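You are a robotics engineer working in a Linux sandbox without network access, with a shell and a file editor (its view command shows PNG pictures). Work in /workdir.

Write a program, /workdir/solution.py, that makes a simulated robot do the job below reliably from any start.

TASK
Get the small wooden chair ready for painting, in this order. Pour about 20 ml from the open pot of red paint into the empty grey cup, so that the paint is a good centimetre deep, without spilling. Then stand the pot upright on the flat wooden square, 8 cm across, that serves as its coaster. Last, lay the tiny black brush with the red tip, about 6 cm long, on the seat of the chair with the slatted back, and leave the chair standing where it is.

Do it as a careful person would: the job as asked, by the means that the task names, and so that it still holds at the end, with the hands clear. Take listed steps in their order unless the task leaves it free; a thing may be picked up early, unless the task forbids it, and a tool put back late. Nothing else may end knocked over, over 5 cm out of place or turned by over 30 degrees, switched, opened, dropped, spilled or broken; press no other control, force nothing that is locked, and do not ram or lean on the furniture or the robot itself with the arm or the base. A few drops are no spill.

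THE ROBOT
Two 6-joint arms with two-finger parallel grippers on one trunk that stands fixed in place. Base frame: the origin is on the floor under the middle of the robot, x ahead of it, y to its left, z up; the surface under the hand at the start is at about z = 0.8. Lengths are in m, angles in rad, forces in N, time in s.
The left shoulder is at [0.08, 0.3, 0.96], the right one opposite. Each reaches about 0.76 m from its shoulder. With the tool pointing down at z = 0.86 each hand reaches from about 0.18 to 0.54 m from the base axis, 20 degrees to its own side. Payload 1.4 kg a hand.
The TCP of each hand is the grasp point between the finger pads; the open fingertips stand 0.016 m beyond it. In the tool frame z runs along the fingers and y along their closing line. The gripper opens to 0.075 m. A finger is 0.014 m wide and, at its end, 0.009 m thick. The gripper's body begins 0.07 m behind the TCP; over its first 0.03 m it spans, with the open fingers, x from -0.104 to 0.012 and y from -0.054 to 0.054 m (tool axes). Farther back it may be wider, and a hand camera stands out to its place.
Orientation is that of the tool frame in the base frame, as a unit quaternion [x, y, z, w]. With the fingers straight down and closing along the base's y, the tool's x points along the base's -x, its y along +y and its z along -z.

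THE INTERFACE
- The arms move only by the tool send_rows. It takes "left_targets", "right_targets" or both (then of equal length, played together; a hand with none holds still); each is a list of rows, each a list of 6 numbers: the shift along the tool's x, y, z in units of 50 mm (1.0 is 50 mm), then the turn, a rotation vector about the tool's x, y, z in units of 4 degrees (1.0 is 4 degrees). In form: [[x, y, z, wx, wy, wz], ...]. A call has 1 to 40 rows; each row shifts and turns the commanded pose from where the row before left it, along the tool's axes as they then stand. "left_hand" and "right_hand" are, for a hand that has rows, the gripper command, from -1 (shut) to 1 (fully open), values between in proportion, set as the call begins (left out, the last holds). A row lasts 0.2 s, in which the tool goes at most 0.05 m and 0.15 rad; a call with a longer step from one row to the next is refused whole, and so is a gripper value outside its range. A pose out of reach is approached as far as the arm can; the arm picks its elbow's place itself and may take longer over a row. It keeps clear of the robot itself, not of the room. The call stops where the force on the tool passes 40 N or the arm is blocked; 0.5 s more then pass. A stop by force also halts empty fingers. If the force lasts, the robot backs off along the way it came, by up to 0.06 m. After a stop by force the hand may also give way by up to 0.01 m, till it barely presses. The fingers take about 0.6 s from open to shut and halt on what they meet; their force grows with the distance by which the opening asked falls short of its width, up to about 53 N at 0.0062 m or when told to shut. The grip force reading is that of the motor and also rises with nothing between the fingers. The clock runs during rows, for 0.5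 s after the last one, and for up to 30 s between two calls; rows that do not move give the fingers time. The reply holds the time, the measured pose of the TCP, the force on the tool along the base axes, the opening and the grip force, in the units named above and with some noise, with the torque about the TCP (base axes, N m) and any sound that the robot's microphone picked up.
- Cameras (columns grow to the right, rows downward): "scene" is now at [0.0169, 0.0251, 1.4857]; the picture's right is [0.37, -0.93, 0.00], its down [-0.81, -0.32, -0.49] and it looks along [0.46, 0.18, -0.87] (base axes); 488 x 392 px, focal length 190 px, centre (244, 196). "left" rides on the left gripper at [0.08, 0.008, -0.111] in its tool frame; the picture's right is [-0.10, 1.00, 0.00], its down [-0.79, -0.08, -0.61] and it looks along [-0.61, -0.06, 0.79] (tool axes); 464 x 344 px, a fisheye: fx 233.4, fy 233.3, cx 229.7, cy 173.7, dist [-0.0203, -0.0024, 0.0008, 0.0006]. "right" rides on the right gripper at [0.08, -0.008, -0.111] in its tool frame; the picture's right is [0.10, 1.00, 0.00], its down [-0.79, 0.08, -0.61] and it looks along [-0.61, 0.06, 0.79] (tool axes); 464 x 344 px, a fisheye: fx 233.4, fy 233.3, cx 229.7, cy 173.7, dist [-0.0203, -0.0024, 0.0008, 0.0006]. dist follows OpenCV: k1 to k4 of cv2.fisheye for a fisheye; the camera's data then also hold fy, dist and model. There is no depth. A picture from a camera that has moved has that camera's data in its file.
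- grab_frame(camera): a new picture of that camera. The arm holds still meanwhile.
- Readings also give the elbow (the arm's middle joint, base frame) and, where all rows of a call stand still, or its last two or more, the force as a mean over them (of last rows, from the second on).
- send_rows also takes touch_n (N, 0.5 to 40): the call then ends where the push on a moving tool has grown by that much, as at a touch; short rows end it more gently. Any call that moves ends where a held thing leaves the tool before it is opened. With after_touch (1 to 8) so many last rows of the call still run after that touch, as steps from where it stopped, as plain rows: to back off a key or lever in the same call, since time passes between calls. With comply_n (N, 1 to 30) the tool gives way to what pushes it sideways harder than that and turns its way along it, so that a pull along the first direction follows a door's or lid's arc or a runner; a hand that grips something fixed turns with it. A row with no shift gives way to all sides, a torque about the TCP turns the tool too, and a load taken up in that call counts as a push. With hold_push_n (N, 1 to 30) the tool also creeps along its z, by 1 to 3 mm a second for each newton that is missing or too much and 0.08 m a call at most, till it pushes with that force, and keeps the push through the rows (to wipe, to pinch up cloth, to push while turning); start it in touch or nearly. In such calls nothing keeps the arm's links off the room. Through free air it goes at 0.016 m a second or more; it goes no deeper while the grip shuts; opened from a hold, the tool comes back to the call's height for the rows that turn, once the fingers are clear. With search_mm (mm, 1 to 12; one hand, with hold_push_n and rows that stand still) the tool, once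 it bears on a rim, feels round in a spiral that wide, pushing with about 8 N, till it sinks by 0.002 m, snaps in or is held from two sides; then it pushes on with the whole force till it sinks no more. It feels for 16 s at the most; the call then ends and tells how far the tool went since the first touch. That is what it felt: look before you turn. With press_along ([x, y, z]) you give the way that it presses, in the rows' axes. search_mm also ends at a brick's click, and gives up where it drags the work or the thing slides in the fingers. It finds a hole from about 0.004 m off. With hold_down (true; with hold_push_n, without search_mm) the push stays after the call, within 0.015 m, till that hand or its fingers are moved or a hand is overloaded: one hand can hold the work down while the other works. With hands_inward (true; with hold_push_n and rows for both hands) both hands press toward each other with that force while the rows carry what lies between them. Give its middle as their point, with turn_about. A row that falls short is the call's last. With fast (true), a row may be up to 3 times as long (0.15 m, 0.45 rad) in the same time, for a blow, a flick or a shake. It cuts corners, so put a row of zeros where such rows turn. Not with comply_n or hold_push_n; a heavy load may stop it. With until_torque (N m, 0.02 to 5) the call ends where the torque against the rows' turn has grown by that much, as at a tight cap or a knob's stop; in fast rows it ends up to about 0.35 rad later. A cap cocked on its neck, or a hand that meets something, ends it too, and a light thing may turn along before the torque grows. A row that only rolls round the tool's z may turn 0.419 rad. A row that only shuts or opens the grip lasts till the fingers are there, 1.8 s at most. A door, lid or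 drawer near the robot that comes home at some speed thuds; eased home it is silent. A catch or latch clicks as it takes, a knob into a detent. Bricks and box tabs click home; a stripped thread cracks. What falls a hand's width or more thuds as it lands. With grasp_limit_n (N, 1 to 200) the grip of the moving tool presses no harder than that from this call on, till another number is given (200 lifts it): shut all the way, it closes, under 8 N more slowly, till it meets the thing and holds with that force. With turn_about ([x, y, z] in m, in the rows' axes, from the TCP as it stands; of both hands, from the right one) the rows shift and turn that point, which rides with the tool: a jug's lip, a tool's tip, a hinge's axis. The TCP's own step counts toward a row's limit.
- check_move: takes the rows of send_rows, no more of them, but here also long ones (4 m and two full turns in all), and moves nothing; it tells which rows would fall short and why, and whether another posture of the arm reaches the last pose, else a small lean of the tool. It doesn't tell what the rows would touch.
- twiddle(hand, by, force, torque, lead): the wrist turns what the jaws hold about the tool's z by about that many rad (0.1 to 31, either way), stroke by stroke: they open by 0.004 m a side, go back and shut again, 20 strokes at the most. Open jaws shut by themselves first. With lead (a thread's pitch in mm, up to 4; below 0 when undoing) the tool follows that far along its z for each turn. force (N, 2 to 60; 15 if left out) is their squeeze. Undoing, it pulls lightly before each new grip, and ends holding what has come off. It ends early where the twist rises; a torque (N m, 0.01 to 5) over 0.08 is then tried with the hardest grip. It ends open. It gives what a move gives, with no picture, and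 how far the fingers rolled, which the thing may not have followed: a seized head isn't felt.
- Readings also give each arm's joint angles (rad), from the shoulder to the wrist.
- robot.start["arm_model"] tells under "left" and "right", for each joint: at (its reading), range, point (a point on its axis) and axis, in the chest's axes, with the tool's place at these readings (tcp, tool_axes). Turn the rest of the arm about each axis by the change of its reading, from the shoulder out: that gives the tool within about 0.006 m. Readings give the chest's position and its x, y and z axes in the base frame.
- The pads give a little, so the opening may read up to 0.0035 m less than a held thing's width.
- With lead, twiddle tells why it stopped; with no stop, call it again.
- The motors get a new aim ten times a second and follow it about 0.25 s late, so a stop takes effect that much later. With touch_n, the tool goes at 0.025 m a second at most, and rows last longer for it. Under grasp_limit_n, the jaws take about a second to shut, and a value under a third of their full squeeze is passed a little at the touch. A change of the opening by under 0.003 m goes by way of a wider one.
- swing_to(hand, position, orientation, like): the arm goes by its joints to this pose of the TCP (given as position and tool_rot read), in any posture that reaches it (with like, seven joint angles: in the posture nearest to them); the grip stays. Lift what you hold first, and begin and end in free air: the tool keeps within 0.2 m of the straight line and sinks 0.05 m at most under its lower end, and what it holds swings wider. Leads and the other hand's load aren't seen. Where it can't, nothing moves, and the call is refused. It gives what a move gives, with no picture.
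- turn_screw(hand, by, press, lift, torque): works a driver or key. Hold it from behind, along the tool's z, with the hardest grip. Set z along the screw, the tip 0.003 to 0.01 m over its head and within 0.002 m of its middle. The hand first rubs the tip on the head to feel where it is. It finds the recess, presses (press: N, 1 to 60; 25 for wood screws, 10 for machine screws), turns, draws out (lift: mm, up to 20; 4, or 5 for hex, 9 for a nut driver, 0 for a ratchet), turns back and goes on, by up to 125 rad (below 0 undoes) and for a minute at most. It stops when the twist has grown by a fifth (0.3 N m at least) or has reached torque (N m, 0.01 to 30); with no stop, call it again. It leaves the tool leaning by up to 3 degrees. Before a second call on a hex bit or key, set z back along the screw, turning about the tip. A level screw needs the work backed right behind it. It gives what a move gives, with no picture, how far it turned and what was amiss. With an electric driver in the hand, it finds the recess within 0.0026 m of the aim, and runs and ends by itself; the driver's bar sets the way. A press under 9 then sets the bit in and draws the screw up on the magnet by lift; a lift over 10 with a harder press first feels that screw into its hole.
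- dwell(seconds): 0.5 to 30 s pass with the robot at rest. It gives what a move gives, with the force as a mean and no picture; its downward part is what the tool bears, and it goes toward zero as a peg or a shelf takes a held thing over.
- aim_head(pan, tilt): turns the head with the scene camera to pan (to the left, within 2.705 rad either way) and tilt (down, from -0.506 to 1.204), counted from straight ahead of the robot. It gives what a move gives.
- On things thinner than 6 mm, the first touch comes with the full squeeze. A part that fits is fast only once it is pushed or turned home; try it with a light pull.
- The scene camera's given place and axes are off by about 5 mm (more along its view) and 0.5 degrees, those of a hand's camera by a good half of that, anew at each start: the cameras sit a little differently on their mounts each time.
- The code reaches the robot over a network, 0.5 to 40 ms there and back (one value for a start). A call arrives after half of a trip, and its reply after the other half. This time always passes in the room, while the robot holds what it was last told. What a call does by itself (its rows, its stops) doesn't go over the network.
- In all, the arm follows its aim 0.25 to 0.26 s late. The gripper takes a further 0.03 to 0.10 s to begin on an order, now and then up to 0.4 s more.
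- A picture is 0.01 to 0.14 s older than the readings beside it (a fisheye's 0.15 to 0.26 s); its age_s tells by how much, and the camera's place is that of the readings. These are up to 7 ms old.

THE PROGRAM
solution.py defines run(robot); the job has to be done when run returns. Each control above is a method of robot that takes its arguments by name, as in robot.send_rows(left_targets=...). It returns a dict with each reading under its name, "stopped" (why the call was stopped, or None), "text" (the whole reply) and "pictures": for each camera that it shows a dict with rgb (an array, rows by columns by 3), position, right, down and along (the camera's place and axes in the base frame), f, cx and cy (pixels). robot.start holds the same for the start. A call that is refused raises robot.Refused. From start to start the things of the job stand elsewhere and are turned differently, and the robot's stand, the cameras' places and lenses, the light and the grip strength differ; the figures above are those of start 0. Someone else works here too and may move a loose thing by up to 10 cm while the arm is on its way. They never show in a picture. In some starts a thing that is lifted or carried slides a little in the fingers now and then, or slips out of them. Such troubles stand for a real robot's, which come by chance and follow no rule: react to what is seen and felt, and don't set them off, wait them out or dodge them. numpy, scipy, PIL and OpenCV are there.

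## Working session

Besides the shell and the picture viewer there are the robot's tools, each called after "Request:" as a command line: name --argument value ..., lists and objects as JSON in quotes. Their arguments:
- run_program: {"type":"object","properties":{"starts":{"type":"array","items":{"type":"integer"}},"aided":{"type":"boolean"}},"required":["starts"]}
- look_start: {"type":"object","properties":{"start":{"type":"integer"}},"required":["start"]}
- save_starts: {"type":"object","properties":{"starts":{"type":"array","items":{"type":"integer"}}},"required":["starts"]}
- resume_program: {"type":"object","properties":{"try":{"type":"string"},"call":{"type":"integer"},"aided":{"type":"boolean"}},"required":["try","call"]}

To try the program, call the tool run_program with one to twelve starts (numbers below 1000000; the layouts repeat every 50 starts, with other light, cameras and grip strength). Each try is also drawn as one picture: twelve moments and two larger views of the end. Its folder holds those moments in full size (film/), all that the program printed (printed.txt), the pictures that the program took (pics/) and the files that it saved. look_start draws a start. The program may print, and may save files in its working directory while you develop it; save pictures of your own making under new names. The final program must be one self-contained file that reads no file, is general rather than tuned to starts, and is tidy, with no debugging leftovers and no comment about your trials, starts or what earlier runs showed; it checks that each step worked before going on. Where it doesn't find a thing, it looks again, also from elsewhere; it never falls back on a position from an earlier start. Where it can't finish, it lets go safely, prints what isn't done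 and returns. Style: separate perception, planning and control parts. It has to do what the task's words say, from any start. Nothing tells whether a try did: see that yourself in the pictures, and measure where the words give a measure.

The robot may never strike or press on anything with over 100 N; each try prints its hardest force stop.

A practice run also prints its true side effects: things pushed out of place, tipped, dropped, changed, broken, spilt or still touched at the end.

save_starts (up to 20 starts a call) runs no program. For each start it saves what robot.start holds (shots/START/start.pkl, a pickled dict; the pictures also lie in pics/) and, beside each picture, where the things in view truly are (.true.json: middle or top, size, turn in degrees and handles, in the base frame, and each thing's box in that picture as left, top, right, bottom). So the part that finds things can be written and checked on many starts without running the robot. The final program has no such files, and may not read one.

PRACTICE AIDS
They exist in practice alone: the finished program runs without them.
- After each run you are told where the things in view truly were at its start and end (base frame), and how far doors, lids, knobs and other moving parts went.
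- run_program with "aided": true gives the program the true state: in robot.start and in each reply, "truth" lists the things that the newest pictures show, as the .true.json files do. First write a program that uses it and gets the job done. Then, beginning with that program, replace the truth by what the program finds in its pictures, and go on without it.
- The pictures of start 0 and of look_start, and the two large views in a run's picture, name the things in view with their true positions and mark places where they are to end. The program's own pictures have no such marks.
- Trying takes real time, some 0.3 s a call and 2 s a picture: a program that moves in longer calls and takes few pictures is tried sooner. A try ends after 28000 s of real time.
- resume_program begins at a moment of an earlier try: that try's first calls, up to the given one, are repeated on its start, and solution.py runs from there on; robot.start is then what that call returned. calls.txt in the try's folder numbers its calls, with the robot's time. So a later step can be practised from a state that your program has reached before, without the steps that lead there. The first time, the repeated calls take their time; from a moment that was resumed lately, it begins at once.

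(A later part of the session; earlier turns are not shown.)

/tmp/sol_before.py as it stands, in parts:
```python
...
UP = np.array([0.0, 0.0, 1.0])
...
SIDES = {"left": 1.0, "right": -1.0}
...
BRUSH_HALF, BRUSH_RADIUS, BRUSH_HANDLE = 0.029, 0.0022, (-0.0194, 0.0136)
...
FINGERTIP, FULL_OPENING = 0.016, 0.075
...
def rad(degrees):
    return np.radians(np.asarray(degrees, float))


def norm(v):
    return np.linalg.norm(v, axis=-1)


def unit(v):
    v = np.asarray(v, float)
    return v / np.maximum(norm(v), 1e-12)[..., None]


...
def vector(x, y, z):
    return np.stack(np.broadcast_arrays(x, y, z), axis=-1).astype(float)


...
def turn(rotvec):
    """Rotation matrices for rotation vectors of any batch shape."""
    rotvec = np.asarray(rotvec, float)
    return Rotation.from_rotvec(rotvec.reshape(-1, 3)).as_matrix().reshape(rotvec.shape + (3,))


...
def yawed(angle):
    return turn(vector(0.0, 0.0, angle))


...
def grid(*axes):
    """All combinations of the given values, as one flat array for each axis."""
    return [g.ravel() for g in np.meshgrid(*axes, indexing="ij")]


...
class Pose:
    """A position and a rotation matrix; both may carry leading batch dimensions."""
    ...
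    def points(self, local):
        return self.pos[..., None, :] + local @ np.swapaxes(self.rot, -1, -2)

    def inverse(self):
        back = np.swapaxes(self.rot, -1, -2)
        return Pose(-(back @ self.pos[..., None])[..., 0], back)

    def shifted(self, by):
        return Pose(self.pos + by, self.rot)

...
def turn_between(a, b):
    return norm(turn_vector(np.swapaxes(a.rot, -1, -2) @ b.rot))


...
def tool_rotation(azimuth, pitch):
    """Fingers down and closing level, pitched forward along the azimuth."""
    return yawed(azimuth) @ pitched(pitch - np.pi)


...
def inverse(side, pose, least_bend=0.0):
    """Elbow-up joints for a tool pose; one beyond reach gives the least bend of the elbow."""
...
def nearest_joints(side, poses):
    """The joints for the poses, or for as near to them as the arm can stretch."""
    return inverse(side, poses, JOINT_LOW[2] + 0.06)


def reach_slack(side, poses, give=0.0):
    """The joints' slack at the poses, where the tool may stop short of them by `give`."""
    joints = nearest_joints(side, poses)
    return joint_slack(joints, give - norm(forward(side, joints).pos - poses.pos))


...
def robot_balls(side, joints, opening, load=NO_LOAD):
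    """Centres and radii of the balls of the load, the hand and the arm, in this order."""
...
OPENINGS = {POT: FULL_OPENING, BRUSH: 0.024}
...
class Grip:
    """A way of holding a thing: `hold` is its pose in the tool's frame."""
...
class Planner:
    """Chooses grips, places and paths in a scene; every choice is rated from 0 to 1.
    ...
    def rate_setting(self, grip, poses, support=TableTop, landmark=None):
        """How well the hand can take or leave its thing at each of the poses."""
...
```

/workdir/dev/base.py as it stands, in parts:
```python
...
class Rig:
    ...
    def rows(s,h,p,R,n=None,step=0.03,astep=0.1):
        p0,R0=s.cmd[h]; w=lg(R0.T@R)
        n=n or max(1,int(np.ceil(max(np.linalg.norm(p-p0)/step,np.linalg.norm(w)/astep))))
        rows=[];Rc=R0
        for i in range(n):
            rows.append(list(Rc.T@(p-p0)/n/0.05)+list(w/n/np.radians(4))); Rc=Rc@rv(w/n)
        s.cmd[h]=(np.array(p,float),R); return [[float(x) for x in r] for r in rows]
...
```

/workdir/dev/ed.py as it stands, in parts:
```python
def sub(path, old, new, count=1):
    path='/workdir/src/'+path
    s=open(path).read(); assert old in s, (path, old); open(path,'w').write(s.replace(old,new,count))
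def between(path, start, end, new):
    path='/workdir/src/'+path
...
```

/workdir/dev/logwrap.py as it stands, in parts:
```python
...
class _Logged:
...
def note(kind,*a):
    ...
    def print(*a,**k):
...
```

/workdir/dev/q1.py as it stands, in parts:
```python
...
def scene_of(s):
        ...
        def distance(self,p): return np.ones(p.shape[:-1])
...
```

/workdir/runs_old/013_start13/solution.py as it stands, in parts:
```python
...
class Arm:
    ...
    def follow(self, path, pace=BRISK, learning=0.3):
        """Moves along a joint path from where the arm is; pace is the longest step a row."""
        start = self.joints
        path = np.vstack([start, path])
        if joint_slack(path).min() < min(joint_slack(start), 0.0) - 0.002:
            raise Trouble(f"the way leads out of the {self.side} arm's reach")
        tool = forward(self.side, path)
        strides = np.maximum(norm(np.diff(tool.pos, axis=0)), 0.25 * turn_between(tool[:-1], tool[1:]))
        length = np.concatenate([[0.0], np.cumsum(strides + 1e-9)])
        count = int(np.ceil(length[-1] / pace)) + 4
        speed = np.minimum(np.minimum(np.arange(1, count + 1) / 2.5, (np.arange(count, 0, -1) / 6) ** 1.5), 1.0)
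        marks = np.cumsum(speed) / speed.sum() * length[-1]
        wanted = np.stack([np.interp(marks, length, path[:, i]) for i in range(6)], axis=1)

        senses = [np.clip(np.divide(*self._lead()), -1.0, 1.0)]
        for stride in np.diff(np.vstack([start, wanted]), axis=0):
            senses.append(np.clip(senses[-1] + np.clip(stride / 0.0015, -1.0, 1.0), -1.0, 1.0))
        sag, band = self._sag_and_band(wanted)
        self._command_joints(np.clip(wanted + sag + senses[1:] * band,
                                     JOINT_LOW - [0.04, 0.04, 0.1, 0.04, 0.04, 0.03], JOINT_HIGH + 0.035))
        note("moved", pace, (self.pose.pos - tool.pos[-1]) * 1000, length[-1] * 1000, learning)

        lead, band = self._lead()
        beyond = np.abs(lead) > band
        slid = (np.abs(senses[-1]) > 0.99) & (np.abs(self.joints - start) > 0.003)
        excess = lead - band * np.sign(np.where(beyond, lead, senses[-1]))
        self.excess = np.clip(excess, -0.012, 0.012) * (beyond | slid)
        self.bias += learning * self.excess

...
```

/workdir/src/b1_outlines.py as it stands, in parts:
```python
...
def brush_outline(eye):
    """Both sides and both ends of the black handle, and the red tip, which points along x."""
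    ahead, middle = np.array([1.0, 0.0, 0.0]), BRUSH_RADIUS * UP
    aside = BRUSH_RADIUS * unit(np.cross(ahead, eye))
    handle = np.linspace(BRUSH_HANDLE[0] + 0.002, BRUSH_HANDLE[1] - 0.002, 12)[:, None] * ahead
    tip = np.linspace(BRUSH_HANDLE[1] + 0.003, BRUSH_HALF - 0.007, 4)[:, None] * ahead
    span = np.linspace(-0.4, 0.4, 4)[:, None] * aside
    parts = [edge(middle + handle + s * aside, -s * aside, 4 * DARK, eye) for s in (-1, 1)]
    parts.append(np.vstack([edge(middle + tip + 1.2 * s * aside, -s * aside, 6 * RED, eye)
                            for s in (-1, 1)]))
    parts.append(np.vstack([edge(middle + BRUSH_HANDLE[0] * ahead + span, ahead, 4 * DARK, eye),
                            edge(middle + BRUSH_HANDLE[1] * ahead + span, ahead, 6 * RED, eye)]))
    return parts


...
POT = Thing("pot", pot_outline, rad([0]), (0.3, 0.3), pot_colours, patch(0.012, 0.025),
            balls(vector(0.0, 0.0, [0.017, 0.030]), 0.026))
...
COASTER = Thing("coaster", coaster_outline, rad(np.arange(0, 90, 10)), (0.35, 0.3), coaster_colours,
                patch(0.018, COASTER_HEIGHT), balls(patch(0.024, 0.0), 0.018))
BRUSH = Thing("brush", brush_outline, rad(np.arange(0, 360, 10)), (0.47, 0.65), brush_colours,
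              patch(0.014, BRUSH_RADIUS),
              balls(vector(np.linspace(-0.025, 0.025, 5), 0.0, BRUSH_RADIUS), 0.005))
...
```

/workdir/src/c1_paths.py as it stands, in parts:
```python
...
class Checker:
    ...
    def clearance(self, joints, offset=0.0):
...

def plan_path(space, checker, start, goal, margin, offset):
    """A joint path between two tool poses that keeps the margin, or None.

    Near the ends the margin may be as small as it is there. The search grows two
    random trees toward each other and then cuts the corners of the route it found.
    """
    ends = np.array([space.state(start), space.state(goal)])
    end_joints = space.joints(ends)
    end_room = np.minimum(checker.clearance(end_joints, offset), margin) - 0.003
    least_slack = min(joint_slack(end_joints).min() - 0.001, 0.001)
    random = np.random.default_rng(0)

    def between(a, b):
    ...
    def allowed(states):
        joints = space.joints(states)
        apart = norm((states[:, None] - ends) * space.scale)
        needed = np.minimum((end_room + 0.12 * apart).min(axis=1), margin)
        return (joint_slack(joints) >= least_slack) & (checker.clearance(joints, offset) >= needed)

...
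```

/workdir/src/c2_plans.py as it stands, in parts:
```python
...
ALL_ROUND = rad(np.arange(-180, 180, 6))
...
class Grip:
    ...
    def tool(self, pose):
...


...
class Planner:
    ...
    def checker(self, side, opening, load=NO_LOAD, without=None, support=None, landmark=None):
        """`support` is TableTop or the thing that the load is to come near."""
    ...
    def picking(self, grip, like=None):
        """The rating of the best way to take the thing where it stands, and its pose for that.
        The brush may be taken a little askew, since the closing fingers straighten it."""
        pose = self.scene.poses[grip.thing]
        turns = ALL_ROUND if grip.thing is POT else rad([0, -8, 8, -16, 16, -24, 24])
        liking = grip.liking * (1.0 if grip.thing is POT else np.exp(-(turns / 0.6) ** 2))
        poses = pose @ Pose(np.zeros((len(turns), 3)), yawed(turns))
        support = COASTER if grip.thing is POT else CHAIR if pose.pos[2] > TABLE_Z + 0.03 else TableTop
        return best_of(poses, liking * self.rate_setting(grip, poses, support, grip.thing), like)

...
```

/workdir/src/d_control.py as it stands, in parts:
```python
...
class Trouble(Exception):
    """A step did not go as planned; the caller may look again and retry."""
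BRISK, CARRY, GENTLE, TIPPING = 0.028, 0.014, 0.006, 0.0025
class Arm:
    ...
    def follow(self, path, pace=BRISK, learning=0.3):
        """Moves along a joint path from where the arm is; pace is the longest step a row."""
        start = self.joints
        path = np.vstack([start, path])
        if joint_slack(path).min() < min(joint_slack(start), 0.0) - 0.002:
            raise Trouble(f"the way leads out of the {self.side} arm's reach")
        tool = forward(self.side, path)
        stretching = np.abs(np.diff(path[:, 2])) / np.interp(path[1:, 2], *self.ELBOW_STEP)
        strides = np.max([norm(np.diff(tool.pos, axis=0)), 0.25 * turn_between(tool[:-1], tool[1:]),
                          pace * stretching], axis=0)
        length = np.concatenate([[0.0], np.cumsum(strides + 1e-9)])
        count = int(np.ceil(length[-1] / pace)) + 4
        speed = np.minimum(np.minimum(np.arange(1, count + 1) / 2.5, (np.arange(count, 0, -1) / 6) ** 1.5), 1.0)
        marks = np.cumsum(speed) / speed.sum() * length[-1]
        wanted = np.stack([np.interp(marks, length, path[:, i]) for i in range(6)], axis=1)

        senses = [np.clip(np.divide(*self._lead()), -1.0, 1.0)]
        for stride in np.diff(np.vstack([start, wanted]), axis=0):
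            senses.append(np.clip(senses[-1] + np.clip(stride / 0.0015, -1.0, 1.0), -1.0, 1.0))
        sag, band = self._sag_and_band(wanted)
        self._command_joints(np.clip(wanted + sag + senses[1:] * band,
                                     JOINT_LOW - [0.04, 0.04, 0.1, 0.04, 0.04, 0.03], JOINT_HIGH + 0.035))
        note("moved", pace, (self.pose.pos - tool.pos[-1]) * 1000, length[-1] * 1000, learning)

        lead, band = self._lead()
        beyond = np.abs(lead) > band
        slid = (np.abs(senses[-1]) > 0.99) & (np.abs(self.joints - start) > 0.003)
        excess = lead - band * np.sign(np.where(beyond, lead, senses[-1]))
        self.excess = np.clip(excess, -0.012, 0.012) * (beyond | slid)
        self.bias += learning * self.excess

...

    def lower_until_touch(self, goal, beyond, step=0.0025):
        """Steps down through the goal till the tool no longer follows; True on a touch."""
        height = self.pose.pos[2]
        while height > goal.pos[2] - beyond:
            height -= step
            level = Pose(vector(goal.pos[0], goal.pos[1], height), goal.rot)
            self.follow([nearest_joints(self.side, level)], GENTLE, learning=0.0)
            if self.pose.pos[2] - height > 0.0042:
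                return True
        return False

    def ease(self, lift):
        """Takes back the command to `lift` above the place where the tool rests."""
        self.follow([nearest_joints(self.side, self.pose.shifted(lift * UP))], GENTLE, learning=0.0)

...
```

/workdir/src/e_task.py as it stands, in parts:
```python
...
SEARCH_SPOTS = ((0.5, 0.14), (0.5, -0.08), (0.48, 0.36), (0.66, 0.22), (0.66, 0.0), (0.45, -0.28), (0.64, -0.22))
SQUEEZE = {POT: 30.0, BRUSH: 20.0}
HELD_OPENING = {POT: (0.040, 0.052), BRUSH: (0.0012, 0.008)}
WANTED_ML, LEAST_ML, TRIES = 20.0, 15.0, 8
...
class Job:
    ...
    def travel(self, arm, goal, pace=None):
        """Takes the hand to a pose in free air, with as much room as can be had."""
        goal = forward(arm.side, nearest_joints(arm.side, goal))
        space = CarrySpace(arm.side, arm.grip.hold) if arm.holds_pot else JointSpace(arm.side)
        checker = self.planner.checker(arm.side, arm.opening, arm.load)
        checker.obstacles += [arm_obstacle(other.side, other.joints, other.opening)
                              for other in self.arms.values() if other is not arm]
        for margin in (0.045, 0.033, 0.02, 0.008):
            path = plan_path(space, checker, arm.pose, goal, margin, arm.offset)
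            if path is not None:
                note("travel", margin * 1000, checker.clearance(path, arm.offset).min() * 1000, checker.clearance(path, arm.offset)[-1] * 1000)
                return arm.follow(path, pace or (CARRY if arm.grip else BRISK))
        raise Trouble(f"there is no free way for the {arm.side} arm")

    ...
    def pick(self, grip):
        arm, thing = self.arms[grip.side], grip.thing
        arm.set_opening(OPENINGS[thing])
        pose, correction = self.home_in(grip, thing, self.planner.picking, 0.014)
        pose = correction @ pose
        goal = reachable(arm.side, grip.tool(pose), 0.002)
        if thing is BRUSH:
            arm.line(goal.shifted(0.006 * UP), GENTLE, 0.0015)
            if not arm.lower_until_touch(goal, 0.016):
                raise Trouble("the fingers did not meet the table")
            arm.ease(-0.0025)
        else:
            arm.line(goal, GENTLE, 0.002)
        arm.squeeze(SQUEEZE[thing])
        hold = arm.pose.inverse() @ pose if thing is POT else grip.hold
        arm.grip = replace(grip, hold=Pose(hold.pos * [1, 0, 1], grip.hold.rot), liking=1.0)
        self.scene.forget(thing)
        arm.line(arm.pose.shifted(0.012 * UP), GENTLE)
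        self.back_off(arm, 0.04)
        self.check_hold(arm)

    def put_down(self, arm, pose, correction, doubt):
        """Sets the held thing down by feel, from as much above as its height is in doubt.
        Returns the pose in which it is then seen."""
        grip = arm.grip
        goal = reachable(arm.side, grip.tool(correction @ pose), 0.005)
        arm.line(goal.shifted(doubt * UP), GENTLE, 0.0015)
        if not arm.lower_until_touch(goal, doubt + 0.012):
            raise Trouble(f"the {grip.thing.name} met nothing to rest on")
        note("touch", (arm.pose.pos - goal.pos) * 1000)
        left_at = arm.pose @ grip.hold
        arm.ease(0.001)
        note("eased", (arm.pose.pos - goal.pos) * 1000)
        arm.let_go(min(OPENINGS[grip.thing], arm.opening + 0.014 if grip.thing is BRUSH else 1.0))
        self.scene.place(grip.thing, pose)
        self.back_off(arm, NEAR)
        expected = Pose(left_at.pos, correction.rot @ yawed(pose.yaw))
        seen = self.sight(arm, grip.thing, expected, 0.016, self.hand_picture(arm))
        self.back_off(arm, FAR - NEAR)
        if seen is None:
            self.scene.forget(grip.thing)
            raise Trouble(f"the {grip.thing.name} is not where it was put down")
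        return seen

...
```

```bash
cd /workdir && cat dev/ed.py; cat > dev/y.py <<'E'
from dev.ed import *
sub('b1_outlines.py','''    aside = BRUSH_RADIUS * unit(np.cross(ahead, eye))
''','''    aside = 0.88 * BRUSH_RADIUS * unit(np.cross(ahead, eye))
''')
sub('b1_outlines.py','''    span = np.linspace(-0.4, 0.4, 4)[:, None] * aside
''','''    span = np.linspace(-0.4, 0.4, 4)[:, None] * aside + 0.95 * np.cross(aside, ahead)
''')
sub('b1_outlines.py','tip + 1.2 * s * aside','tip + 1.3 * s * aside')

between('d_control.py','    def lower_until_touch','    def ease','''    def lower_until_touch(self, goal, beyond, lag, step=0.0025):
        """Steps down through the goal till the tool stays `lag` behind; True on such a touch.
        A swaying arm may rise on the way, so it is the lowest height reached that counts."""
        lowest = height = self.pose.pos[2]
        while height > goal.pos[2] - beyond - lag:
            height -= step
            level = Pose(vector(goal.pos[0], goal.pos[1], height), goal.rot)
            self.follow([nearest_joints(self.side, level)], GENTLE, learning=0.0)
            lowest = min(lowest, self.pose.pos[2])
            if lowest - height > lag:
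                return True
        return False

''')
sub('d_control.py','''        """Moves along a joint path from where the arm is; pace is the longest step a row."""''',
'''        """Moves along a joint path from where the arm is. `pace` is the longest step a row,
        for the whole path or for each of its points."""''')
sub('d_control.py','''        strides = np.max([norm(np.diff(tool.pos, axis=0)), 0.25 * turn_between(tool[:-1], tool[1:]),
                          pace * stretching], axis=0)
        length = np.concatenate([[0.0], np.cumsum(strides + 1e-9)])
        count = int(np.ceil(length[-1] / pace)) + 4
''','''        strides = np.maximum(norm(np.diff(tool.pos, axis=0)), 0.25 * turn_between(tool[:-1], tool[1:]))
        length = np.concatenate([[0.0], np.cumsum(np.maximum(strides / pace, stretching) + 1e-9)])
        count = int(np.ceil(length[-1])) + 4
''')
sub('d_control.py','note("moved", pace, (self.pose.pos - tool.pos[-1]) * 1000, length[-1] * 1000, learning)','note("moved", np.max(pace), (self.pose.pos - tool.pos[-1]) * 1000, strides.sum() * 1000, learning)')

sub('c1_paths.py','def plan_path(space, checker, start, goal, margin, offset):','def plan_path(space, checker, start, goal, margin, flare, offset):')
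sub('c1_paths.py','''    Near the ends the margin may be as small as it is there. The search grows two
    random trees toward each other and then cuts the corners of the route it found.''',
'''    At the ends the room may be as small as it is there; it has to grow by `flare` times the
    distance from them. The search grows two random trees toward each other and then cuts
    the corners of the route it found.''')
sub('c1_paths.py','end_room + 0.12 * apart','end_room + flare * apart')

between('e_task.py','        for margin in (0.045','        raise Trouble(f"there is no free way','''        for margin, flare in MARGINS_AND_FLARES:
            path = plan_path(space, checker, arm.pose, goal, margin, flare, arm.offset)
            if path is not None:
                room = checker.clearance(path, arm.offset)
                note("travel", margin * 1000, flare * 10, room[0] * 1000, room.min() * 1000, room[-1] * 1000)
                return arm.follow(path, np.clip(0.003 + 0.55 * room, GENTLE, pace or (CARRY if arm.grip else BRISK)))
''')
sub('e_task.py','''SQUEEZE = {POT: 30.0, BRUSH: 20.0}
''','''MARGINS_AND_FLARES = ((0.045, 0.4), (0.033, 0.4), (0.033, 0.25), (0.02, 0.25), (0.02, 0.12), (0.008, 0.12))
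SQUEEZE = {POT: 30.0, BRUSH: 20.0}
TOUCH_LAG, RELEASE_LIFT = {POT: 0.006, BRUSH: 0.0042}, {POT: -0.002, BRUSH: 0.001}
''')
sub('e_task.py','arm.lower_until_touch(goal, 0.016)','arm.lower_until_touch(goal, 0.012, TOUCH_LAG[BRUSH])')
sub('e_task.py','arm.lower_until_touch(goal, doubt + 0.012)','arm.lower_until_touch(goal, doubt + 0.008, TOUCH_LAG[grip.thing])')
sub('e_task.py','arm.ease(0.001)','arm.ease(RELEASE_LIFT[grip.thing])')

between('c2_plans.py','        The brush may be taken a little askew','        support = COASTER if grip.thing is POT','''        The brush may be taken a little askew and to one side, since the closing fingers right it."""
        pose = self.scene.poses[grip.thing]
        if grip.thing is POT:
            turns, asides, liking = ALL_ROUND, 0.0 * ALL_ROUND, grip.liking
        else:
            turns, asides = grid(rad([0, -8, 8, -16, 16, -24, 24]), [0.0, -0.005, 0.005])
            liking = grip.liking * np.exp(-(turns / 0.6) ** 2 - (asides / 0.009) ** 2)
        poses = pose @ Pose(vector(0.0, asides, 0.0), yawed(turns))
''')
E
python -m dev.y && dev/build.sh && cat dev/q1.py | head -40 && (export OMP_NUM_THREADS=1 OPENBLAS_NUM_THREADS=1; time python -m dev.q1 | cut -c1-220)
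```

```text
def sub(path, old, new, count=1):
    path='/workdir/src/'+path
    s=open(path).read(); assert old in s, (path, old); open(path,'w').write(s.replace(old,new,count))
def between(path, start, end, new):
    path='/workdir/src/'+path
    s=open(path).read(); a=s.index(start); b=s.index(end,a+1) if end else len(s); open(path,'w').write(s[:a]+new+s[b:])
2066 solution.py
from dev.lib import *
from dev.heads import *
from multiprocessing import Pool
H=build()
def scene_of(s):
    T=dict(truth(s)); h=None
    for k in H:
        if k==f'D{s}' or k.endswith(f'start{s}'): h=H[k]; T.update(h[2])
    sc=Scene()
    for t in THINGS:
        p=tpose(T,t.name)
        if p is not None: sc.poses[t]=p
    class G:
        def distance(self,p): return np.ones(p.shape[:-1])
        def bare_places(self,r): return table_points(.03,(.33,.6),(-.35,.45))
    if h: sc.map_ground(picture(h))
    else: sc.ground=G()
    return sc
def desc(g):
    t=g.hold.inverse(); return f"{g.side[0]}{np.degrees(np.pi-t.tilt):.0f}"+(f"/l{np.degrees(np.arcsin(t.rot[2,1])):.0f}" if g.thing is BRUSH else '')
def chain(P,thing,use,held=None):
    out=''
    for _ in range(3):
        g,stop=P.fetching(thing,use,held)
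        if g is None: return out+' IMPOSSIBLE',None
        if not held: out+=f' pick {desc(g)} {P.picking(g)[0]:.2f}'; P.scene.poses.pop(thing)
        if stop is None: return out+f' use {use(g)[0]:.2f} sl{1000*joint_slack(inverse(g.side,g.tool(use(g)[1]))):.0f}',g
        out+=f' stop({stop.pos[0]:.2f},{stop.pos[1]:.2f})'; P.scene.poses[thing]=stop; held=None
    return out+' LOOP',None
def one(s):
    sc=scene_of(s); P=Planner(sc); t0=time.time(); line=f'{s}:'; g=None
    if POT in sc.poses and CUP in sc.poses:
        o,g=chain(P,POT,P.pouring); line+=o
        if g: p=P.pouring(g)[1]; line+=' az,rest %.0f %.0f'%tuple(np.degrees([wrap(p.yaw-azimuth_of(p.pos-shoulder_axis(g.side))),p.tilt]))+' r%.3f'%norm((sc.poses[CUP].pos-shoulder_axis(g.side))[:2])
    if g and COASTER in sc.poses:
        o,g=chain(P,POT,P.standing_on_coaster,g); line+=' |'+o; sc.poses[POT]=sc.poses[COASTER].shifted(.009*UP)
    if BRUSH in sc.poses and CHAIR in sc.poses:
        o,g=chain(P,BRUSH,P.laying_on_seat); line+=' ||'+o
    return line+f' {time.time()-t0:.0f}s'
if __name__=='__main__':
0: pick l30 0.62 stop(0.50,0.21) pick l5 0.99 use 0.91 sl58 az,rest -23 25 r0.497 | stop(0.41,-0.03) pick r25 0.99 use 0.99 sl102 || pick l10/l0 0.94 use 0.53 sl50 10s
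1: pick r30 0.99 stop(0.50,-0.18) pick r5 0.99 use 0.78 sl36 az,rest -2 32 r0.562 | stop(0.44,-0.06) pick r44 0.95 use 0.98 sl63 || pick l40/l0 0.15 use 0.59 sl120 8s
2: pick r5 0.99 use 0.91 sl71 az,rest -25 25 r0.483 | stop(0.41,-0.21) pick r50 0.83 use 0.85 sl35 || pick l0/l0 0.93 use 0.53 sl40 5s
3: pick l44 0.77 stop(0.50,0.36) pick l5 0.99 use 0.91 sl86 az,rest 30 18 r0.436 | stop(0.44,-0.03) pick r36 0.99 use 0.99 sl79 || pick l40/l0 0.65 use 0.50 sl35 8s
4: pick r5 0.89 use 0.91 sl60 az,rest 25 25 r0.494 | stop(0.38,-0.09) pick r50 0.83 use 0.49 sl24 || pick l40/l0 0.62 use 0.29 sl27 5s
5: pick r5 0.70 use 0.89 sl57 az,rest -12 32 r0.537 | stop(0.44,-0.06) pick r44 0.95 use 0.89 sl32 || pick l10/l0 0.94 use 0.53 sl114 5s
6: pick l5 0.98 use 0.89 sl58 az,rest 18 32 r0.533 | stop(0.47,0.12) pick r44 0.95 use 0.98 sl63 || pick l0/l0 0.96 use 0.54 sl82 5s
7: pick r44 0.88 stop(0.44,0.03) pick l10 0.96 use 0.67 sl28 az,rest -23 32 r0.582 | stop(0.44,0.00) pick r36 0.99 use 0.99 sl73 || pick l30/l0 0.79 use 0.50 sl38 10s
8: pick r5 0.99 use 0.89 sl56 az,rest 23 32 r0.532 | stop(0.44,-0.06) pick r50 0.83 use 0.67 sl30 || pick l10/l0 0.94 use 0.53 sl88 5s
9: pick r5 0.99 use 0.91 sl79 az,rest 25 25 r0.474 | stop(0.44,-0.09) pick r44 0.95 use 0.96 sl41 || pick l20/l0 0.61 use 0.50 sl43 6s
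10: pick r15 0.99 use 0.40 sl13 az,rest -12 32 r0.626 | use 0.81 sl22 || pick l0/l0 0.95 use 0.53 sl43 5s
11: pick r5 0.84 use 0.91 sl61 az,rest 25 25 r0.494 | use 0.99 sl70 || pick l10/l0 0.92 use 0.59 sl57 4s
12: pick r44 0.88 stop(0.50,-0.15) pick r5 0.98 use 0.91 sl60 az,rest -23 25 r0.496 | use 0.71 sl16 || pick l30/l0 0.55 use 0.58 sl104 7s
13: pick r10 0.99 use 0.64 sl24 az,rest 0 32 r0.595 | use 0.63 sl26 || pick l10/l0 0.90 use 0.53 sl36 3s
14: pick r30 0.99 stop(0.47,0.03) pick l15 0.98 use 0.40 sl18 az,rest 19 32 r0.616 | stop(0.47,0.06) pick r44 0.95 use 0.95 sl38 || pick l40/l0 0.58 use 0.56 sl68 10s
15: pick r5 0.59 use 0.89 sl55 az,rest 14 32 r0.538 | stop(0.44,-0.09) pick l56 0.42 use 0.07 sl9 || pick l0/l0 0.90 use 0.54 sl61 5s
16: pick r5 0.90 use 0.72 sl28 az,rest 1 32 r0.569 | use 0.93 sl31 || pick l10/l0 0.93 use 0.53 sl67 2s
17: pick r25 0.99 use 0.20 sl8 az,rest 6 32 r0.673 | use 0.98 sl47 || pick l30/l0 0.79 use 0.57 sl40 4s
18: pick r36 0.99 stop(0.47,0.06) pick l5 0.96 use 0.89 sl67 az,rest 24 32 r0.519 | stop(0.44,0.12) pick r36 0.98 use 0.97 sl45 || pick l10/l0 0.94 use 0.53 sl88 7s
19: pick r36 0.95 stop(0.47,-0.12) pick r5 0.99 use 0.89 sl71 az,rest -23 32 r0.516 | use 0.94 sl46 || pick l0/l0 0.86 use 0.52 sl34 6s
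real	1m7.471s
user	2m2.669s
sys	0m2.521s
```

```bash
cd /workdir && cat > dev/x.py <<'E'
from dev.q1 import *
sc=scene_of(1); sc.poses[POT]=sc.poses[COASTER].shifted(.009*UP); P=Planner(sc); rows=[]
for side in SIDES:
  for end, pitch, lean in itertools.product(rad([0, 180]), rad(np.arange(-20, 61, 10)), rad([0, -7, 7,-14,14])):
    tips = Pose(vector(np.mean(BRUSH_HANDLE), 0.0, 0.005 * abs(np.sin(pitch))), turn([lean, 0.0, 0.0]) @ tool_rotation(end, pitch))
    g=Grip(side, BRUSH, (tips @ Pose(-FINGERTIP * UP)).inverse(), 1.0)
    turns, asides = grid(rad([0, -8, 8, -16, 16, -24, 24,-32,32]), [0.0, -0.005, 0.005])
    poses = sc.poses[BRUSH] @ Pose(vector(0.0, asides, 0.0), yawed(turns))
    r=P.rate_setting(g,poses,TableTop,BRUSH); k=np.argmax(r)
    if r[k]>0:
        ch=P.checker(side,OPENINGS[BRUSH],g.load,BRUSH,TableTop); t=g.tool(poses)[k]; q=nearest_joints(side,t)
        c,rad_=robot_balls(side,q,OPENINGS[BRUSH],g.load); gaps=[(round(1000*(o.distance(c)-rad_).min()),type(o).__name__,int((o.distance(c)-rad_).argmin())-len(g.load)) for o in ch.obstacles]
        rows.append((r[k].round(2),side,np.degrees([end,pitch,lean,turns[k]]).round(),asides[k],round(1000*float(reach_slack(side,t))),round(1000*float(ch.clearance(q))),sorted(gaps)[:2]))
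for r in sorted(rows,key=lambda r:-r[0])[:14]: print(*r)
E
python -m dev.x
```

```text
0.29 left [ 0. 40.  0.  8.] -0.005 24 11 [(11, 'Block', 30), (22, 'Post', 47)]
0.27 left [ 0. 40.  7.  8.] 0.005 10 15 [(15, 'Block', 30), (18, 'Post', 47)]
0.18 right [ 0. 40. 14.  8.] -0.005 4 26 [(33, 'Post', 47), (39, 'Block', 30)]
0.14 left [  0.  30.  14. -32.] -0.005 17 7 [(7, 'Post', 47), (10, 'Block', 42)]
0.12 left [  0.  30.   7. -24.] -0.005 14 7 [(7, 'Block', 42), (8, 'Post', 47)]
0.09 left [180. -20.  -7.  24.] -0.005 9 7 [(7, 'Block', 47), (25, 'Post', 23)]
0.05 left [ 0. 40. 14.  0.] 0.0 4 8 [(8, 'Post', 47), (30, 'Block', 34)]
```

Request:
run_program --starts '[51,101,114,63,104]' --aided true

```text
start 51: the program ran to its end; ended at 469 s after 207 calls; force stops 0; side effects: none; picture: runs/024_start51/film.png
truly, at the start (base frame, m): pot of red paint middle [0.571, -0.218, 0.823], turned -3.0 degrees; paint mixing cup middle [0.466, 0.088, 0.823], turned -106.0 degrees; seat blank middle [0.636, -0.124, 0.804], turned 45.0 degrees; stubby brush middle [0.61, 0.081, 0.802], turned 15.0 degrees; small wooden chair middle [0.579, 0.17, 0.885], turned 34.0 degrees; rinsing glass middle [0.715, 0.305, 0.846], turned 180.0 degrees; lid of the green paint middle [0.72, 0.195, 0.845], turned 180.0 degrees; pot of green paint middle [0.72, 0.195, 0.823], turned 180.0 degrees; model table middle [0.76, 0.425, 0.85], turned 172.0 degrees; lid of the red paint middle [0.75, 0.1, 0.806], turned -180.0 degrees; lid of the blue paint middle [0.8, 0.195, 0.845], turned 180.0 degrees; pot of blue paint middle [0.8, 0.195, 0.823], turned 180.0 degrees
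truly, at the end (base frame, m): pot of red paint middle [0.643, -0.12, 0.832], turned -161.0 degrees; paint mixing cup middle [0.466, 0.088, 0.823], turned -106.0 degrees; seat blank middle [0.636, -0.124, 0.804], turned 45.0 degrees; stubby brush middle [0.566, 0.189, 0.873], turned 3.0 degrees; small wooden chair middle [0.579, 0.17, 0.885], turned 34.0 degrees
truly, parts that move: teach arm fore link turns from 0 (shut) to 100 (open) degrees: 0 at the start, 0 to 0 on the way, 0 at the end; teach arm upper link turns from 0 (shut) to 60 (open) degrees: -0 at the start, -0 to -0 on the way, -0 at the end; teach arm swivel turns from 0 (shut) to -45 (open) degrees: -0 at the start, -0 to -0 on the way, -0 at the end; teach arm hand turns from 0 (shut) to 110 (open) degrees: 0 at the start, 0 to 0 on the way, 0 at the end
[163] Trying again: there is no way to bring the brush to the chair.

start 101: the program ran to its end; ended at 445 s after 186 calls; force stops 0; side effects: none; picture: runs/024_start101/film.png
truly, at the start (base frame, m): pot of red paint middle [0.571, -0.218, 0.823], turned -3.0 degrees; paint mixing cup middle [0.466, 0.088, 0.823], turned -106.0 degrees; seat blank middle [0.636, -0.124, 0.804], turned 45.0 degrees; stubby brush middle [0.61, 0.081, 0.802], turned 15.0 degrees; small wooden chair middle [0.579, 0.17, 0.885], turned 34.0 degrees; rinsing glass middle [0.715, 0.305, 0.846], turned 180.0 degrees; lid of the green paint middle [0.72, 0.195, 0.845], turned 180.0 degrees; pot of green paint middle [0.72, 0.195, 0.823], turned 180.0 degrees; model table middle [0.76, 0.425, 0.85], turned 172.0 degrees; lid of the red paint middle [0.75, 0.1, 0.806], turned -180.0 degrees; lid of the blue paint middle [0.8,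 0.195, 0.845], turned 180.0 degrees; pot of blue paint middle [0.8, 0.195, 0.823], turned 180.0 degrees
truly, at the end (base frame, m): pot of red paint middle [0.643, -0.123, 0.832], turned 2.0 degrees; paint mixing cup middle [0.466, 0.088, 0.823], turned -106.0 degrees; seat blank middle [0.638, -0.123, 0.804], turned 45.0 degrees; stubby brush middle [0.567, 0.187, 0.873], turned 3.0 degrees; small wooden chair middle [0.58, 0.17, 0.885], turned 34.0 degrees
truly, parts that move: teach arm fore link turns from 0 (shut) to 100 (open) degrees: 0 at the start, 0 to 0 on the way, 0 at the end; teach arm upper link turns from 0 (shut) to 60 (open) degrees: -0 at the start, -0 to -0 on the way, -0 at the end; teach arm swivel turns from 0 (shut) to -45 (open) degrees: -0 at the start, -0 to -0 on the way, -0 at the end; teach arm hand turns from 0 (shut) to 110 (open) degrees: 0 at the start, 0 to 0 on the way, 0 at the end

start 114: the program ran to its end; ended at 443 s after 186 calls; force stops 0; side effects: none; picture: runs/024_start114/film.png
truly, at the start (base frame, m): pot of red paint middle [0.495, -0.119, 0.823], turned 135.0 degrees; paint mixing cup middle [0.639, 0.091, 0.823], turned 57.0 degrees; seat blank middle [0.686, -0.279, 0.804], turned 140.0 degrees; stubby brush middle [0.518, 0.136, 0.802], turned 106.0 degrees; small wooden chair middle [0.629, 0.213, 0.885], turned 10.0 degrees; rinsing glass middle [0.715, 0.355, 0.846], turned 180.0 degrees; lid of the green paint middle [0.72, 0.245, 0.845], turned 180.0 degrees; pot of green paint middle [0.72, 0.245, 0.823], turned 180.0 degrees; lid of the red paint middle [0.75, 0.15, 0.806], turned -180.0 degrees; model table middle [0.76, 0.475, 0.85], turned 172.0 degrees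; lid of the blue paint middle [0.8, 0.245, 0.845], turned 180.0 degrees; pot of blue paint middle [0.8, 0.245, 0.823], turned 180.0 degrees
truly, at the end (base frame, m): pot of red paint middle [0.694, -0.278, 0.832], turned 129.0 degrees; paint mixing cup middle [0.639, 0.091, 0.823], turned 57.0 degrees; seat blank middle [0.686, -0.279, 0.804], turned 139.0 degrees; stubby brush middle [0.628, 0.231, 0.873], turned 159.0 degrees; small wooden chair middle [0.629, 0.213, 0.885], turned 10.0 degrees
truly, parts that move: teach arm fore link turns from 0 (shut) to 100 (open) degrees: 0 at the start, 0 to 0 on the way, 0 at the end; teach arm upper link turns from 0 (shut) to 60 (open) degrees: -0 at the start, -0 to -0 on the way, -0 at the end; teach arm hand turns from 0 (shut) to 110 (open) degrees: 0 at the start, 0 to 0 on the way, 0 at the end; teach arm swivel turns from 0 (shut) to -45 (open) degrees: -0 at the start, -0 to -0 on the way, -0 at the end; turntable plate turns from 0 (shut) to 90 (open) degrees: 0 at the start, 0 to 0 on the way, 0 at the end

start 63: the program ran to its end; ended at 318 s after 121 calls; force stops 0; side effects: none; picture: runs/024_start63/film.png
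truly, at the start (base frame, m): pot of red paint middle [0.453, -0.091, 0.823], turned -33.0 degrees; paint mixing cup middle [0.576, -0.003, 0.823], turned -65.0 degrees; seat blank middle [0.567, -0.215, 0.804], turned 6.0 degrees; stubby brush middle [0.428, 0.171, 0.802], turned 172.0 degrees; small wooden chair middle [0.509, 0.312, 0.885], turned 89.0 degrees; rinsing glass middle [0.715, 0.305, 0.846], turned 180.0 degrees; lid of the green paint middle [0.72, 0.195, 0.845], turned 180.0 degrees; pot of green paint middle [0.72, 0.195, 0.823], turned 180.0 degrees; model table middle [0.76, 0.425, 0.85], turned 172.0 degrees; lid of the red paint middle [0.75, 0.1, 0.806], turned -180.0 degrees; lid of the blue paint middle [0.8, 0.195, 0.845], turned 180.0 degrees; pot of blue paint middle [0.8, 0.195, 0.823], turned 180.0 degrees
truly, at the end (base frame, m): pot of red paint middle [0.568, -0.216, 0.832], turned 15.0 degrees; paint mixing cup middle [0.576, -0.003, 0.823], turned -65.0 degrees; seat blank middle [0.567, -0.215, 0.804], turned 6.0 degrees; stubby brush middle [0.487, 0.313, 0.873], turned -73.0 degrees; small wooden chair middle [0.506, 0.311, 0.885], turned 90.0 degrees
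truly, parts that move: teach arm fore link turns from 0 (shut) to 100 (open) degrees: 0 at the start, 0 to 0 on the way, 0 at the end; teach arm hand turns from 0 (shut) to 110 (open) degrees: 0 at the start, 0 to 0 on the way, 0 at the end; teach arm upper link turns from 0 (shut) to 60 (open) degrees: -0 at the start, -0 to -0 on the way, -0 at the end; teach arm swivel turns from 0 (shut) to -45 (open) degrees: -0 at the start, -0 to -0 on the way, -0 at the end

start 104: the program ran to its end; ended at 411 s after 164 calls; force stops 0; side effects: none; picture: runs/024_start104/film.png
truly, at the start (base frame, m): pot of red paint middle [0.533, -0.147, 0.823], turned -164.0 degrees; paint mixing cup middle [0.443, 0.012, 0.823], turned 1.0 degrees; seat blank middle [0.687, -0.023, 0.804], turned -39.0 degrees; stubby brush middle [0.475, 0.167, 0.802], turned -126.0 degrees; small wooden chair middle [0.565, 0.254, 0.885], turned -73.0 degrees; rinsing glass middle [0.665, 0.355, 0.846], turned 180.0 degrees; lid of the green paint middle [0.67, 0.245, 0.845], turned 180.0 degrees; pot of green paint middle [0.67, 0.245, 0.823], turned 180.0 degrees; lid of the red paint middle [0.7, 0.15, 0.806], turned -180.0 degrees; model table middle [0.71, 0.475, 0.85], turned 172.0 degrees; lid of the blue paint middle [0.75, 0.245, 0.845], turned 180.0 degrees; pot of blue paint middle [0.75, 0.245, 0.823], turned 180.0 degrees
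truly, at the end (base frame, m): pot of red paint middle [0.691, -0.015, 0.832], turned 109.0 degrees; paint mixing cup middle [0.443, 0.012, 0.823], turned 1.0 degrees; seat blank middle [0.69, -0.022, 0.804], turned -40.0 degrees; stubby brush middle [0.577, 0.251, 0.873], turned 130.0 degrees; small wooden chair middle [0.566, 0.254, 0.885], turned -72.0 degrees
truly, parts that move: teach arm fore link turns from 0 (shut) to 100 (open) degrees: 0 at the start, 0 to 0 on the way, 0 at the end; teach arm hand turns from 0 (shut) to 110 (open) degrees: 0 at the start, 0 to 0 on the way, 0 at the end; teach arm upper link turns from 0 (shut) to 60 (open) degrees: -0 at the start, -0 to -0 on the way, -0 at the end; teach arm swivel turns from 0 (shut) to -45 (open) degrees: -0 at the start, -0 to -0 on the way, -0 at the end
```

```bash
cd /workdir; python -m dev.sum 024; python -m dev.r1 024; python -m dev.r4 024; sed -n '/\[15[0-9]\] Done/,$p' runs/024_start51/notes.txt | cut -c1-150; grep -h travel runs/024*/notes.txt | awk '{print $3,$4}' | sort | uniq -c
```

```text
== 024_start51 [11] pot right p30 l0 stop [0.5,-0.18,0.8] | [39] touch [3.6,0.3,-0.5] | [47] pot right p5 l0 | [78] depth 52.3 12.9 13. | [93] depth 59.7 20.3 20.7 | [97] pot right p5 l0 stop [0.44,-0.03,0.8] | [113] touch [1.7,0.2,3.9] | [121] pot right p44 l0 | [146] touch [2.2,1.7,1.5] | [153] on coaster [6.,-2.6,10.1] | [154] on coaster 8.9 | [163] Trying again: there is no way to bring the brush to the chair. | [169] brush left p40 l0 | [200] touch [2.,-1.4,-1.] | [207] on seat [9.1,-0.9,69.8] | cpu 85
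== 024_start63 [10] pot right p10 l0 | [42] depth 52.2 14.3 17.4 | [58] depth 58.3 19.2 19.8 | [62] pot right p11 l-0 | [74] touch [-0.,0.,1.2] | [81] on coaster [-4.8,-0.,6.7] | [82] on coaster 2.9 | [83] brush left p0 l0 | [114] touch [0.8,0.6,-2.4] | [121] on seat [14.1,-0.9,70.1] | cpu 47
== 024_start101 [10] pot right p30 l0 stop [0.5,-0.21,0.8] | [39] touch [3.8,1.2,-2.4] | [47] pot right p5 l0 | [77] depth 52.2 13. 13.4 | [92] depth 59.4 20.4 21.5 | [96] pot right p5 l-0 stop [0.44,-0.03,0.8] | [111] touch [1.5,0.7,0.7] | [119] pot right p44 l0 | [144] touch [4.,0.4,1.1] | [151] on coaster [7.7,-3.4,9.8] | [152] on coaster 8.4 | [153] brush left p41 l7 | [179] touch [3.2,-0.4,6.7] | [186] on seat [9.,0.8,71.6] | cpu 85
== 024_start104 [10] pot right p5 l0 | [43] depth 52.2 12.9 13.1 | [58] depth 59.4 20. 20.3 | [62] pot right p5 l-0 stop [0.41,-0.09,0.8] | [81] touch [0.4,0.9,-3.3] | [89] pot right p50 l0 | [115] touch [5.,1.1,-2.1] | [122] on coaster [4.1,14.4,6.6] | [123] on coaster 7.7 | [124] brush left p40 l0 | [155] touch [-0.6,-0.4,-1.2] | [164] on seat [1.5,-1.7,69.2] | cpu 82
== 024_start114 [10] pot right p30 l0 stop [0.47,0.03,0.8] | [35] touch [2.1,1.7,3.5] | [43] pot left p15 l0 | [74] depth 52.4 13. 13.1 | [89] depth 59.7 20.3 20.7 | [93] pot left p14 l0 stop [0.47,0.12,0.8] | [106] touch [1.7,-0.3,8.4] | [114] pot right p44 l0 | [140] touch [4.5,-0.9,0.7] | [147] on coaster [7.8,2.1,10.9] | [148] on coaster 10. | [149] brush left p40 l0 | [179] touch [2.4,-0.6,-1.5] | [186] on seat [16.9,1.8,73.1] | cpu 88
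024_start101 41 r p31 tilt 2 foot 0.8 table   [ 0.  0. -1.] [0. 0.] F [-2.2, -0.6, 1.7]
024_start101 113 r p5 tilt 3 foot 0.799 table   [ 0. -1. -2.] [0. 0.] F [0.2, 0.3, 3.3]
024_start101 146 r p46 tilt 4 foot 0.809 coaster [ 2.  0. -2.] [1. 1.] F [1.8, 0.3, 1.5]
024_start104 83 r p5 tilt 2 foot 0.8 table   [ 0.  0. -1.] [0. 0.] F [-2.5, -2.0, 1.2]
024_start104 117 r p57 tilt 13 foot 0.809 coaster [11.  5. -5.] [0. 0.] F [-4.1, -2.1, 1.6]
024_start114 37 r p31 tilt 2 foot 0.8 table   [ 0.  0. -1.] [0. 0.] F [-2.6, -1.6, 2.8]
024_start114 108 l p14 tilt 3 foot 0.8 table   [ 0.  1. -2.] [0. 0.] F [-4.8, 2.5, 1.2]
024_start114 142 r p45 tilt 2 foot 0.809 coaster [ 0.  0. -1.] [0. 0.] F [-7.3, -0.8, 1.0]
024_start51 41 r p32 tilt 1 foot 0.8 table   [ 0.  0. -1.] [0. 0.] F [2.1, 1.0, 3.0]
024_start51 115 r p5 tilt 3 foot 0.799 table   [ 0.  0. -2.] [0. 0.] F [-0.1, -0.6, 1.9]
024_start51 148 r p46 tilt 3 foot 0.809 coaster [ 2. -1. -2.] [0. 0.] F [-0.2, -0.5, 1.1]
024_start63 76 r p14 tilt 8 foot 0.808 coaster [ 3.  1. -3.] [0. 0.] F [0.6, -0.2, 3.5]
024_start101 start (15,2,74) touch (14,1,73) eased (15,1,73) open (14,1,73) end (14,1,73) -121 seen [9. 1.] z [-0.36 -0.59 -0.72] y [ 0.87 -0.5  -0.02]
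024_start104 start (11,-3,83) touch (9,-4,73) eased (9,-4,77) open (3,-6,73) end (3,-6,73) 112 seen [ 1. -2.] z [ 0.04 -0.65 -0.76] y [ 0.91  0.34 -0.23]
024_start114 start (11,-2,84) touch (11,-1,74) eased (11,-2,74) open (11,-2,73) end (11,-2,73) 59 seen [17.  2.] z [-0.3  -0.62 -0.73] y [ 0.85 -0.52  0.09]
024_start51 start (16,2,81) touch (17,1,73) eased (16,0,73) open (16,0,73) end (16,0,73) -121 seen [ 9. -1.] z [-0.36 -0.59 -0.72] y [ 0.87 -0.5  -0.02]
024_start63 start (15,-1,84) touch (14,0,74) eased (15,-1,75) open (12,-2,73) end (12,-2,73) 107 seen [14. -1.] z [-0.14 -0.09 -0.99] y [ 0.97  0.17 -0.15]
[154] Done: standing the pot on its coaster.
[155] scene cup[466.,101.,-7.] coaster[633.,-110.,46.] brush[544.,201.,22.] chair[572.,189.,126.] pot[641.,-106.,18.]
[155] travel 45. 4. 79.8 54.4 55.3
[158] travel 45. 4. 55.4 54.2 79.2
[159] travel 45. 4. 79.6 79.6 137.6
[162] travel 45. 4. 138.4 79.2 79.2
[163] Trying again: there is no way to bring the brush to the chair.
[169] scene cup[466.,101.,-7.] coaster[633.,-110.,46.] pot[641.,-106.,18.] chair[572.,186.,124.] brush[613.,92.,15.]
[169] fetch brush left pitch 40 lean 0 stop None
[170] plan 0.2
[170] travel 45. 4. 77.7 46.1 66.7
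[172] sight brush 0.81 vis 1.00 d[9.1,-11.5,3.] r[0.1,-0.5,1.7] w24.2
[172] sight cup 0.72 vis 0.50 d[-5.6,0.1,-0.9] r[1.1,0.3,0.] w24.2
[172] sight chair 0.46 vis 0.73 d[-2.4,0.4,1.8] r[-0.6,-1.1,-0.7] w24.2
[172] plan 0.2
[172] travel 45. 4. 60.2 5.3 5.3
[174] sight brush 0.80 vis 1.00 d[-4.7,2.2,4.2] r[0.3,-1.,-0.3] w24.2
[176] sight brush 0.69 vis 1.00 d[-1.4,0.9,-0.5] r[-0.,-0.1,0.5] w24.2
[186] plan 0.6
[186] travel 45. 4. 9.2 9.2 67.9
[189] sight chair 0.48 vis 0.80 d[14.1,-8.3,9.4] r[-0.1,-1.6,0.8] w3.6
[189] sight cup 0.63 vis 0.92 d[-5.,-5.5,-2.1] r[-0.9,0.8,-0.] w3.6
[189] plan 0.6
[189] travel 45. 4. 69. 33. 33.
[191] sight chair 0.49 vis 0.64 d[-2.,0.1,-1.] r[-0.4,-0.9,0.1] w3.6
[193] sight chair 0.44 vis 0.55 d[-2.1,0.5,-0.2] r[-0.2,-0.7,0.1] w3.6
[200] touch [2.,-1.4,-1.]
[201] eased [2.5,-1.8,-0.2]
[204] sight brush 0.64 vis 1.00 d[0.2,-0.4,0.8] r[-0.4,0.7,4.8] w17.6
[206] travel 45. 4. 91.3 86.5 86.5
[207] on seat [9.1,-0.9,69.8]
[207] Done: laying the brush on the chair.
cpu 85
    112 45. 4.
```

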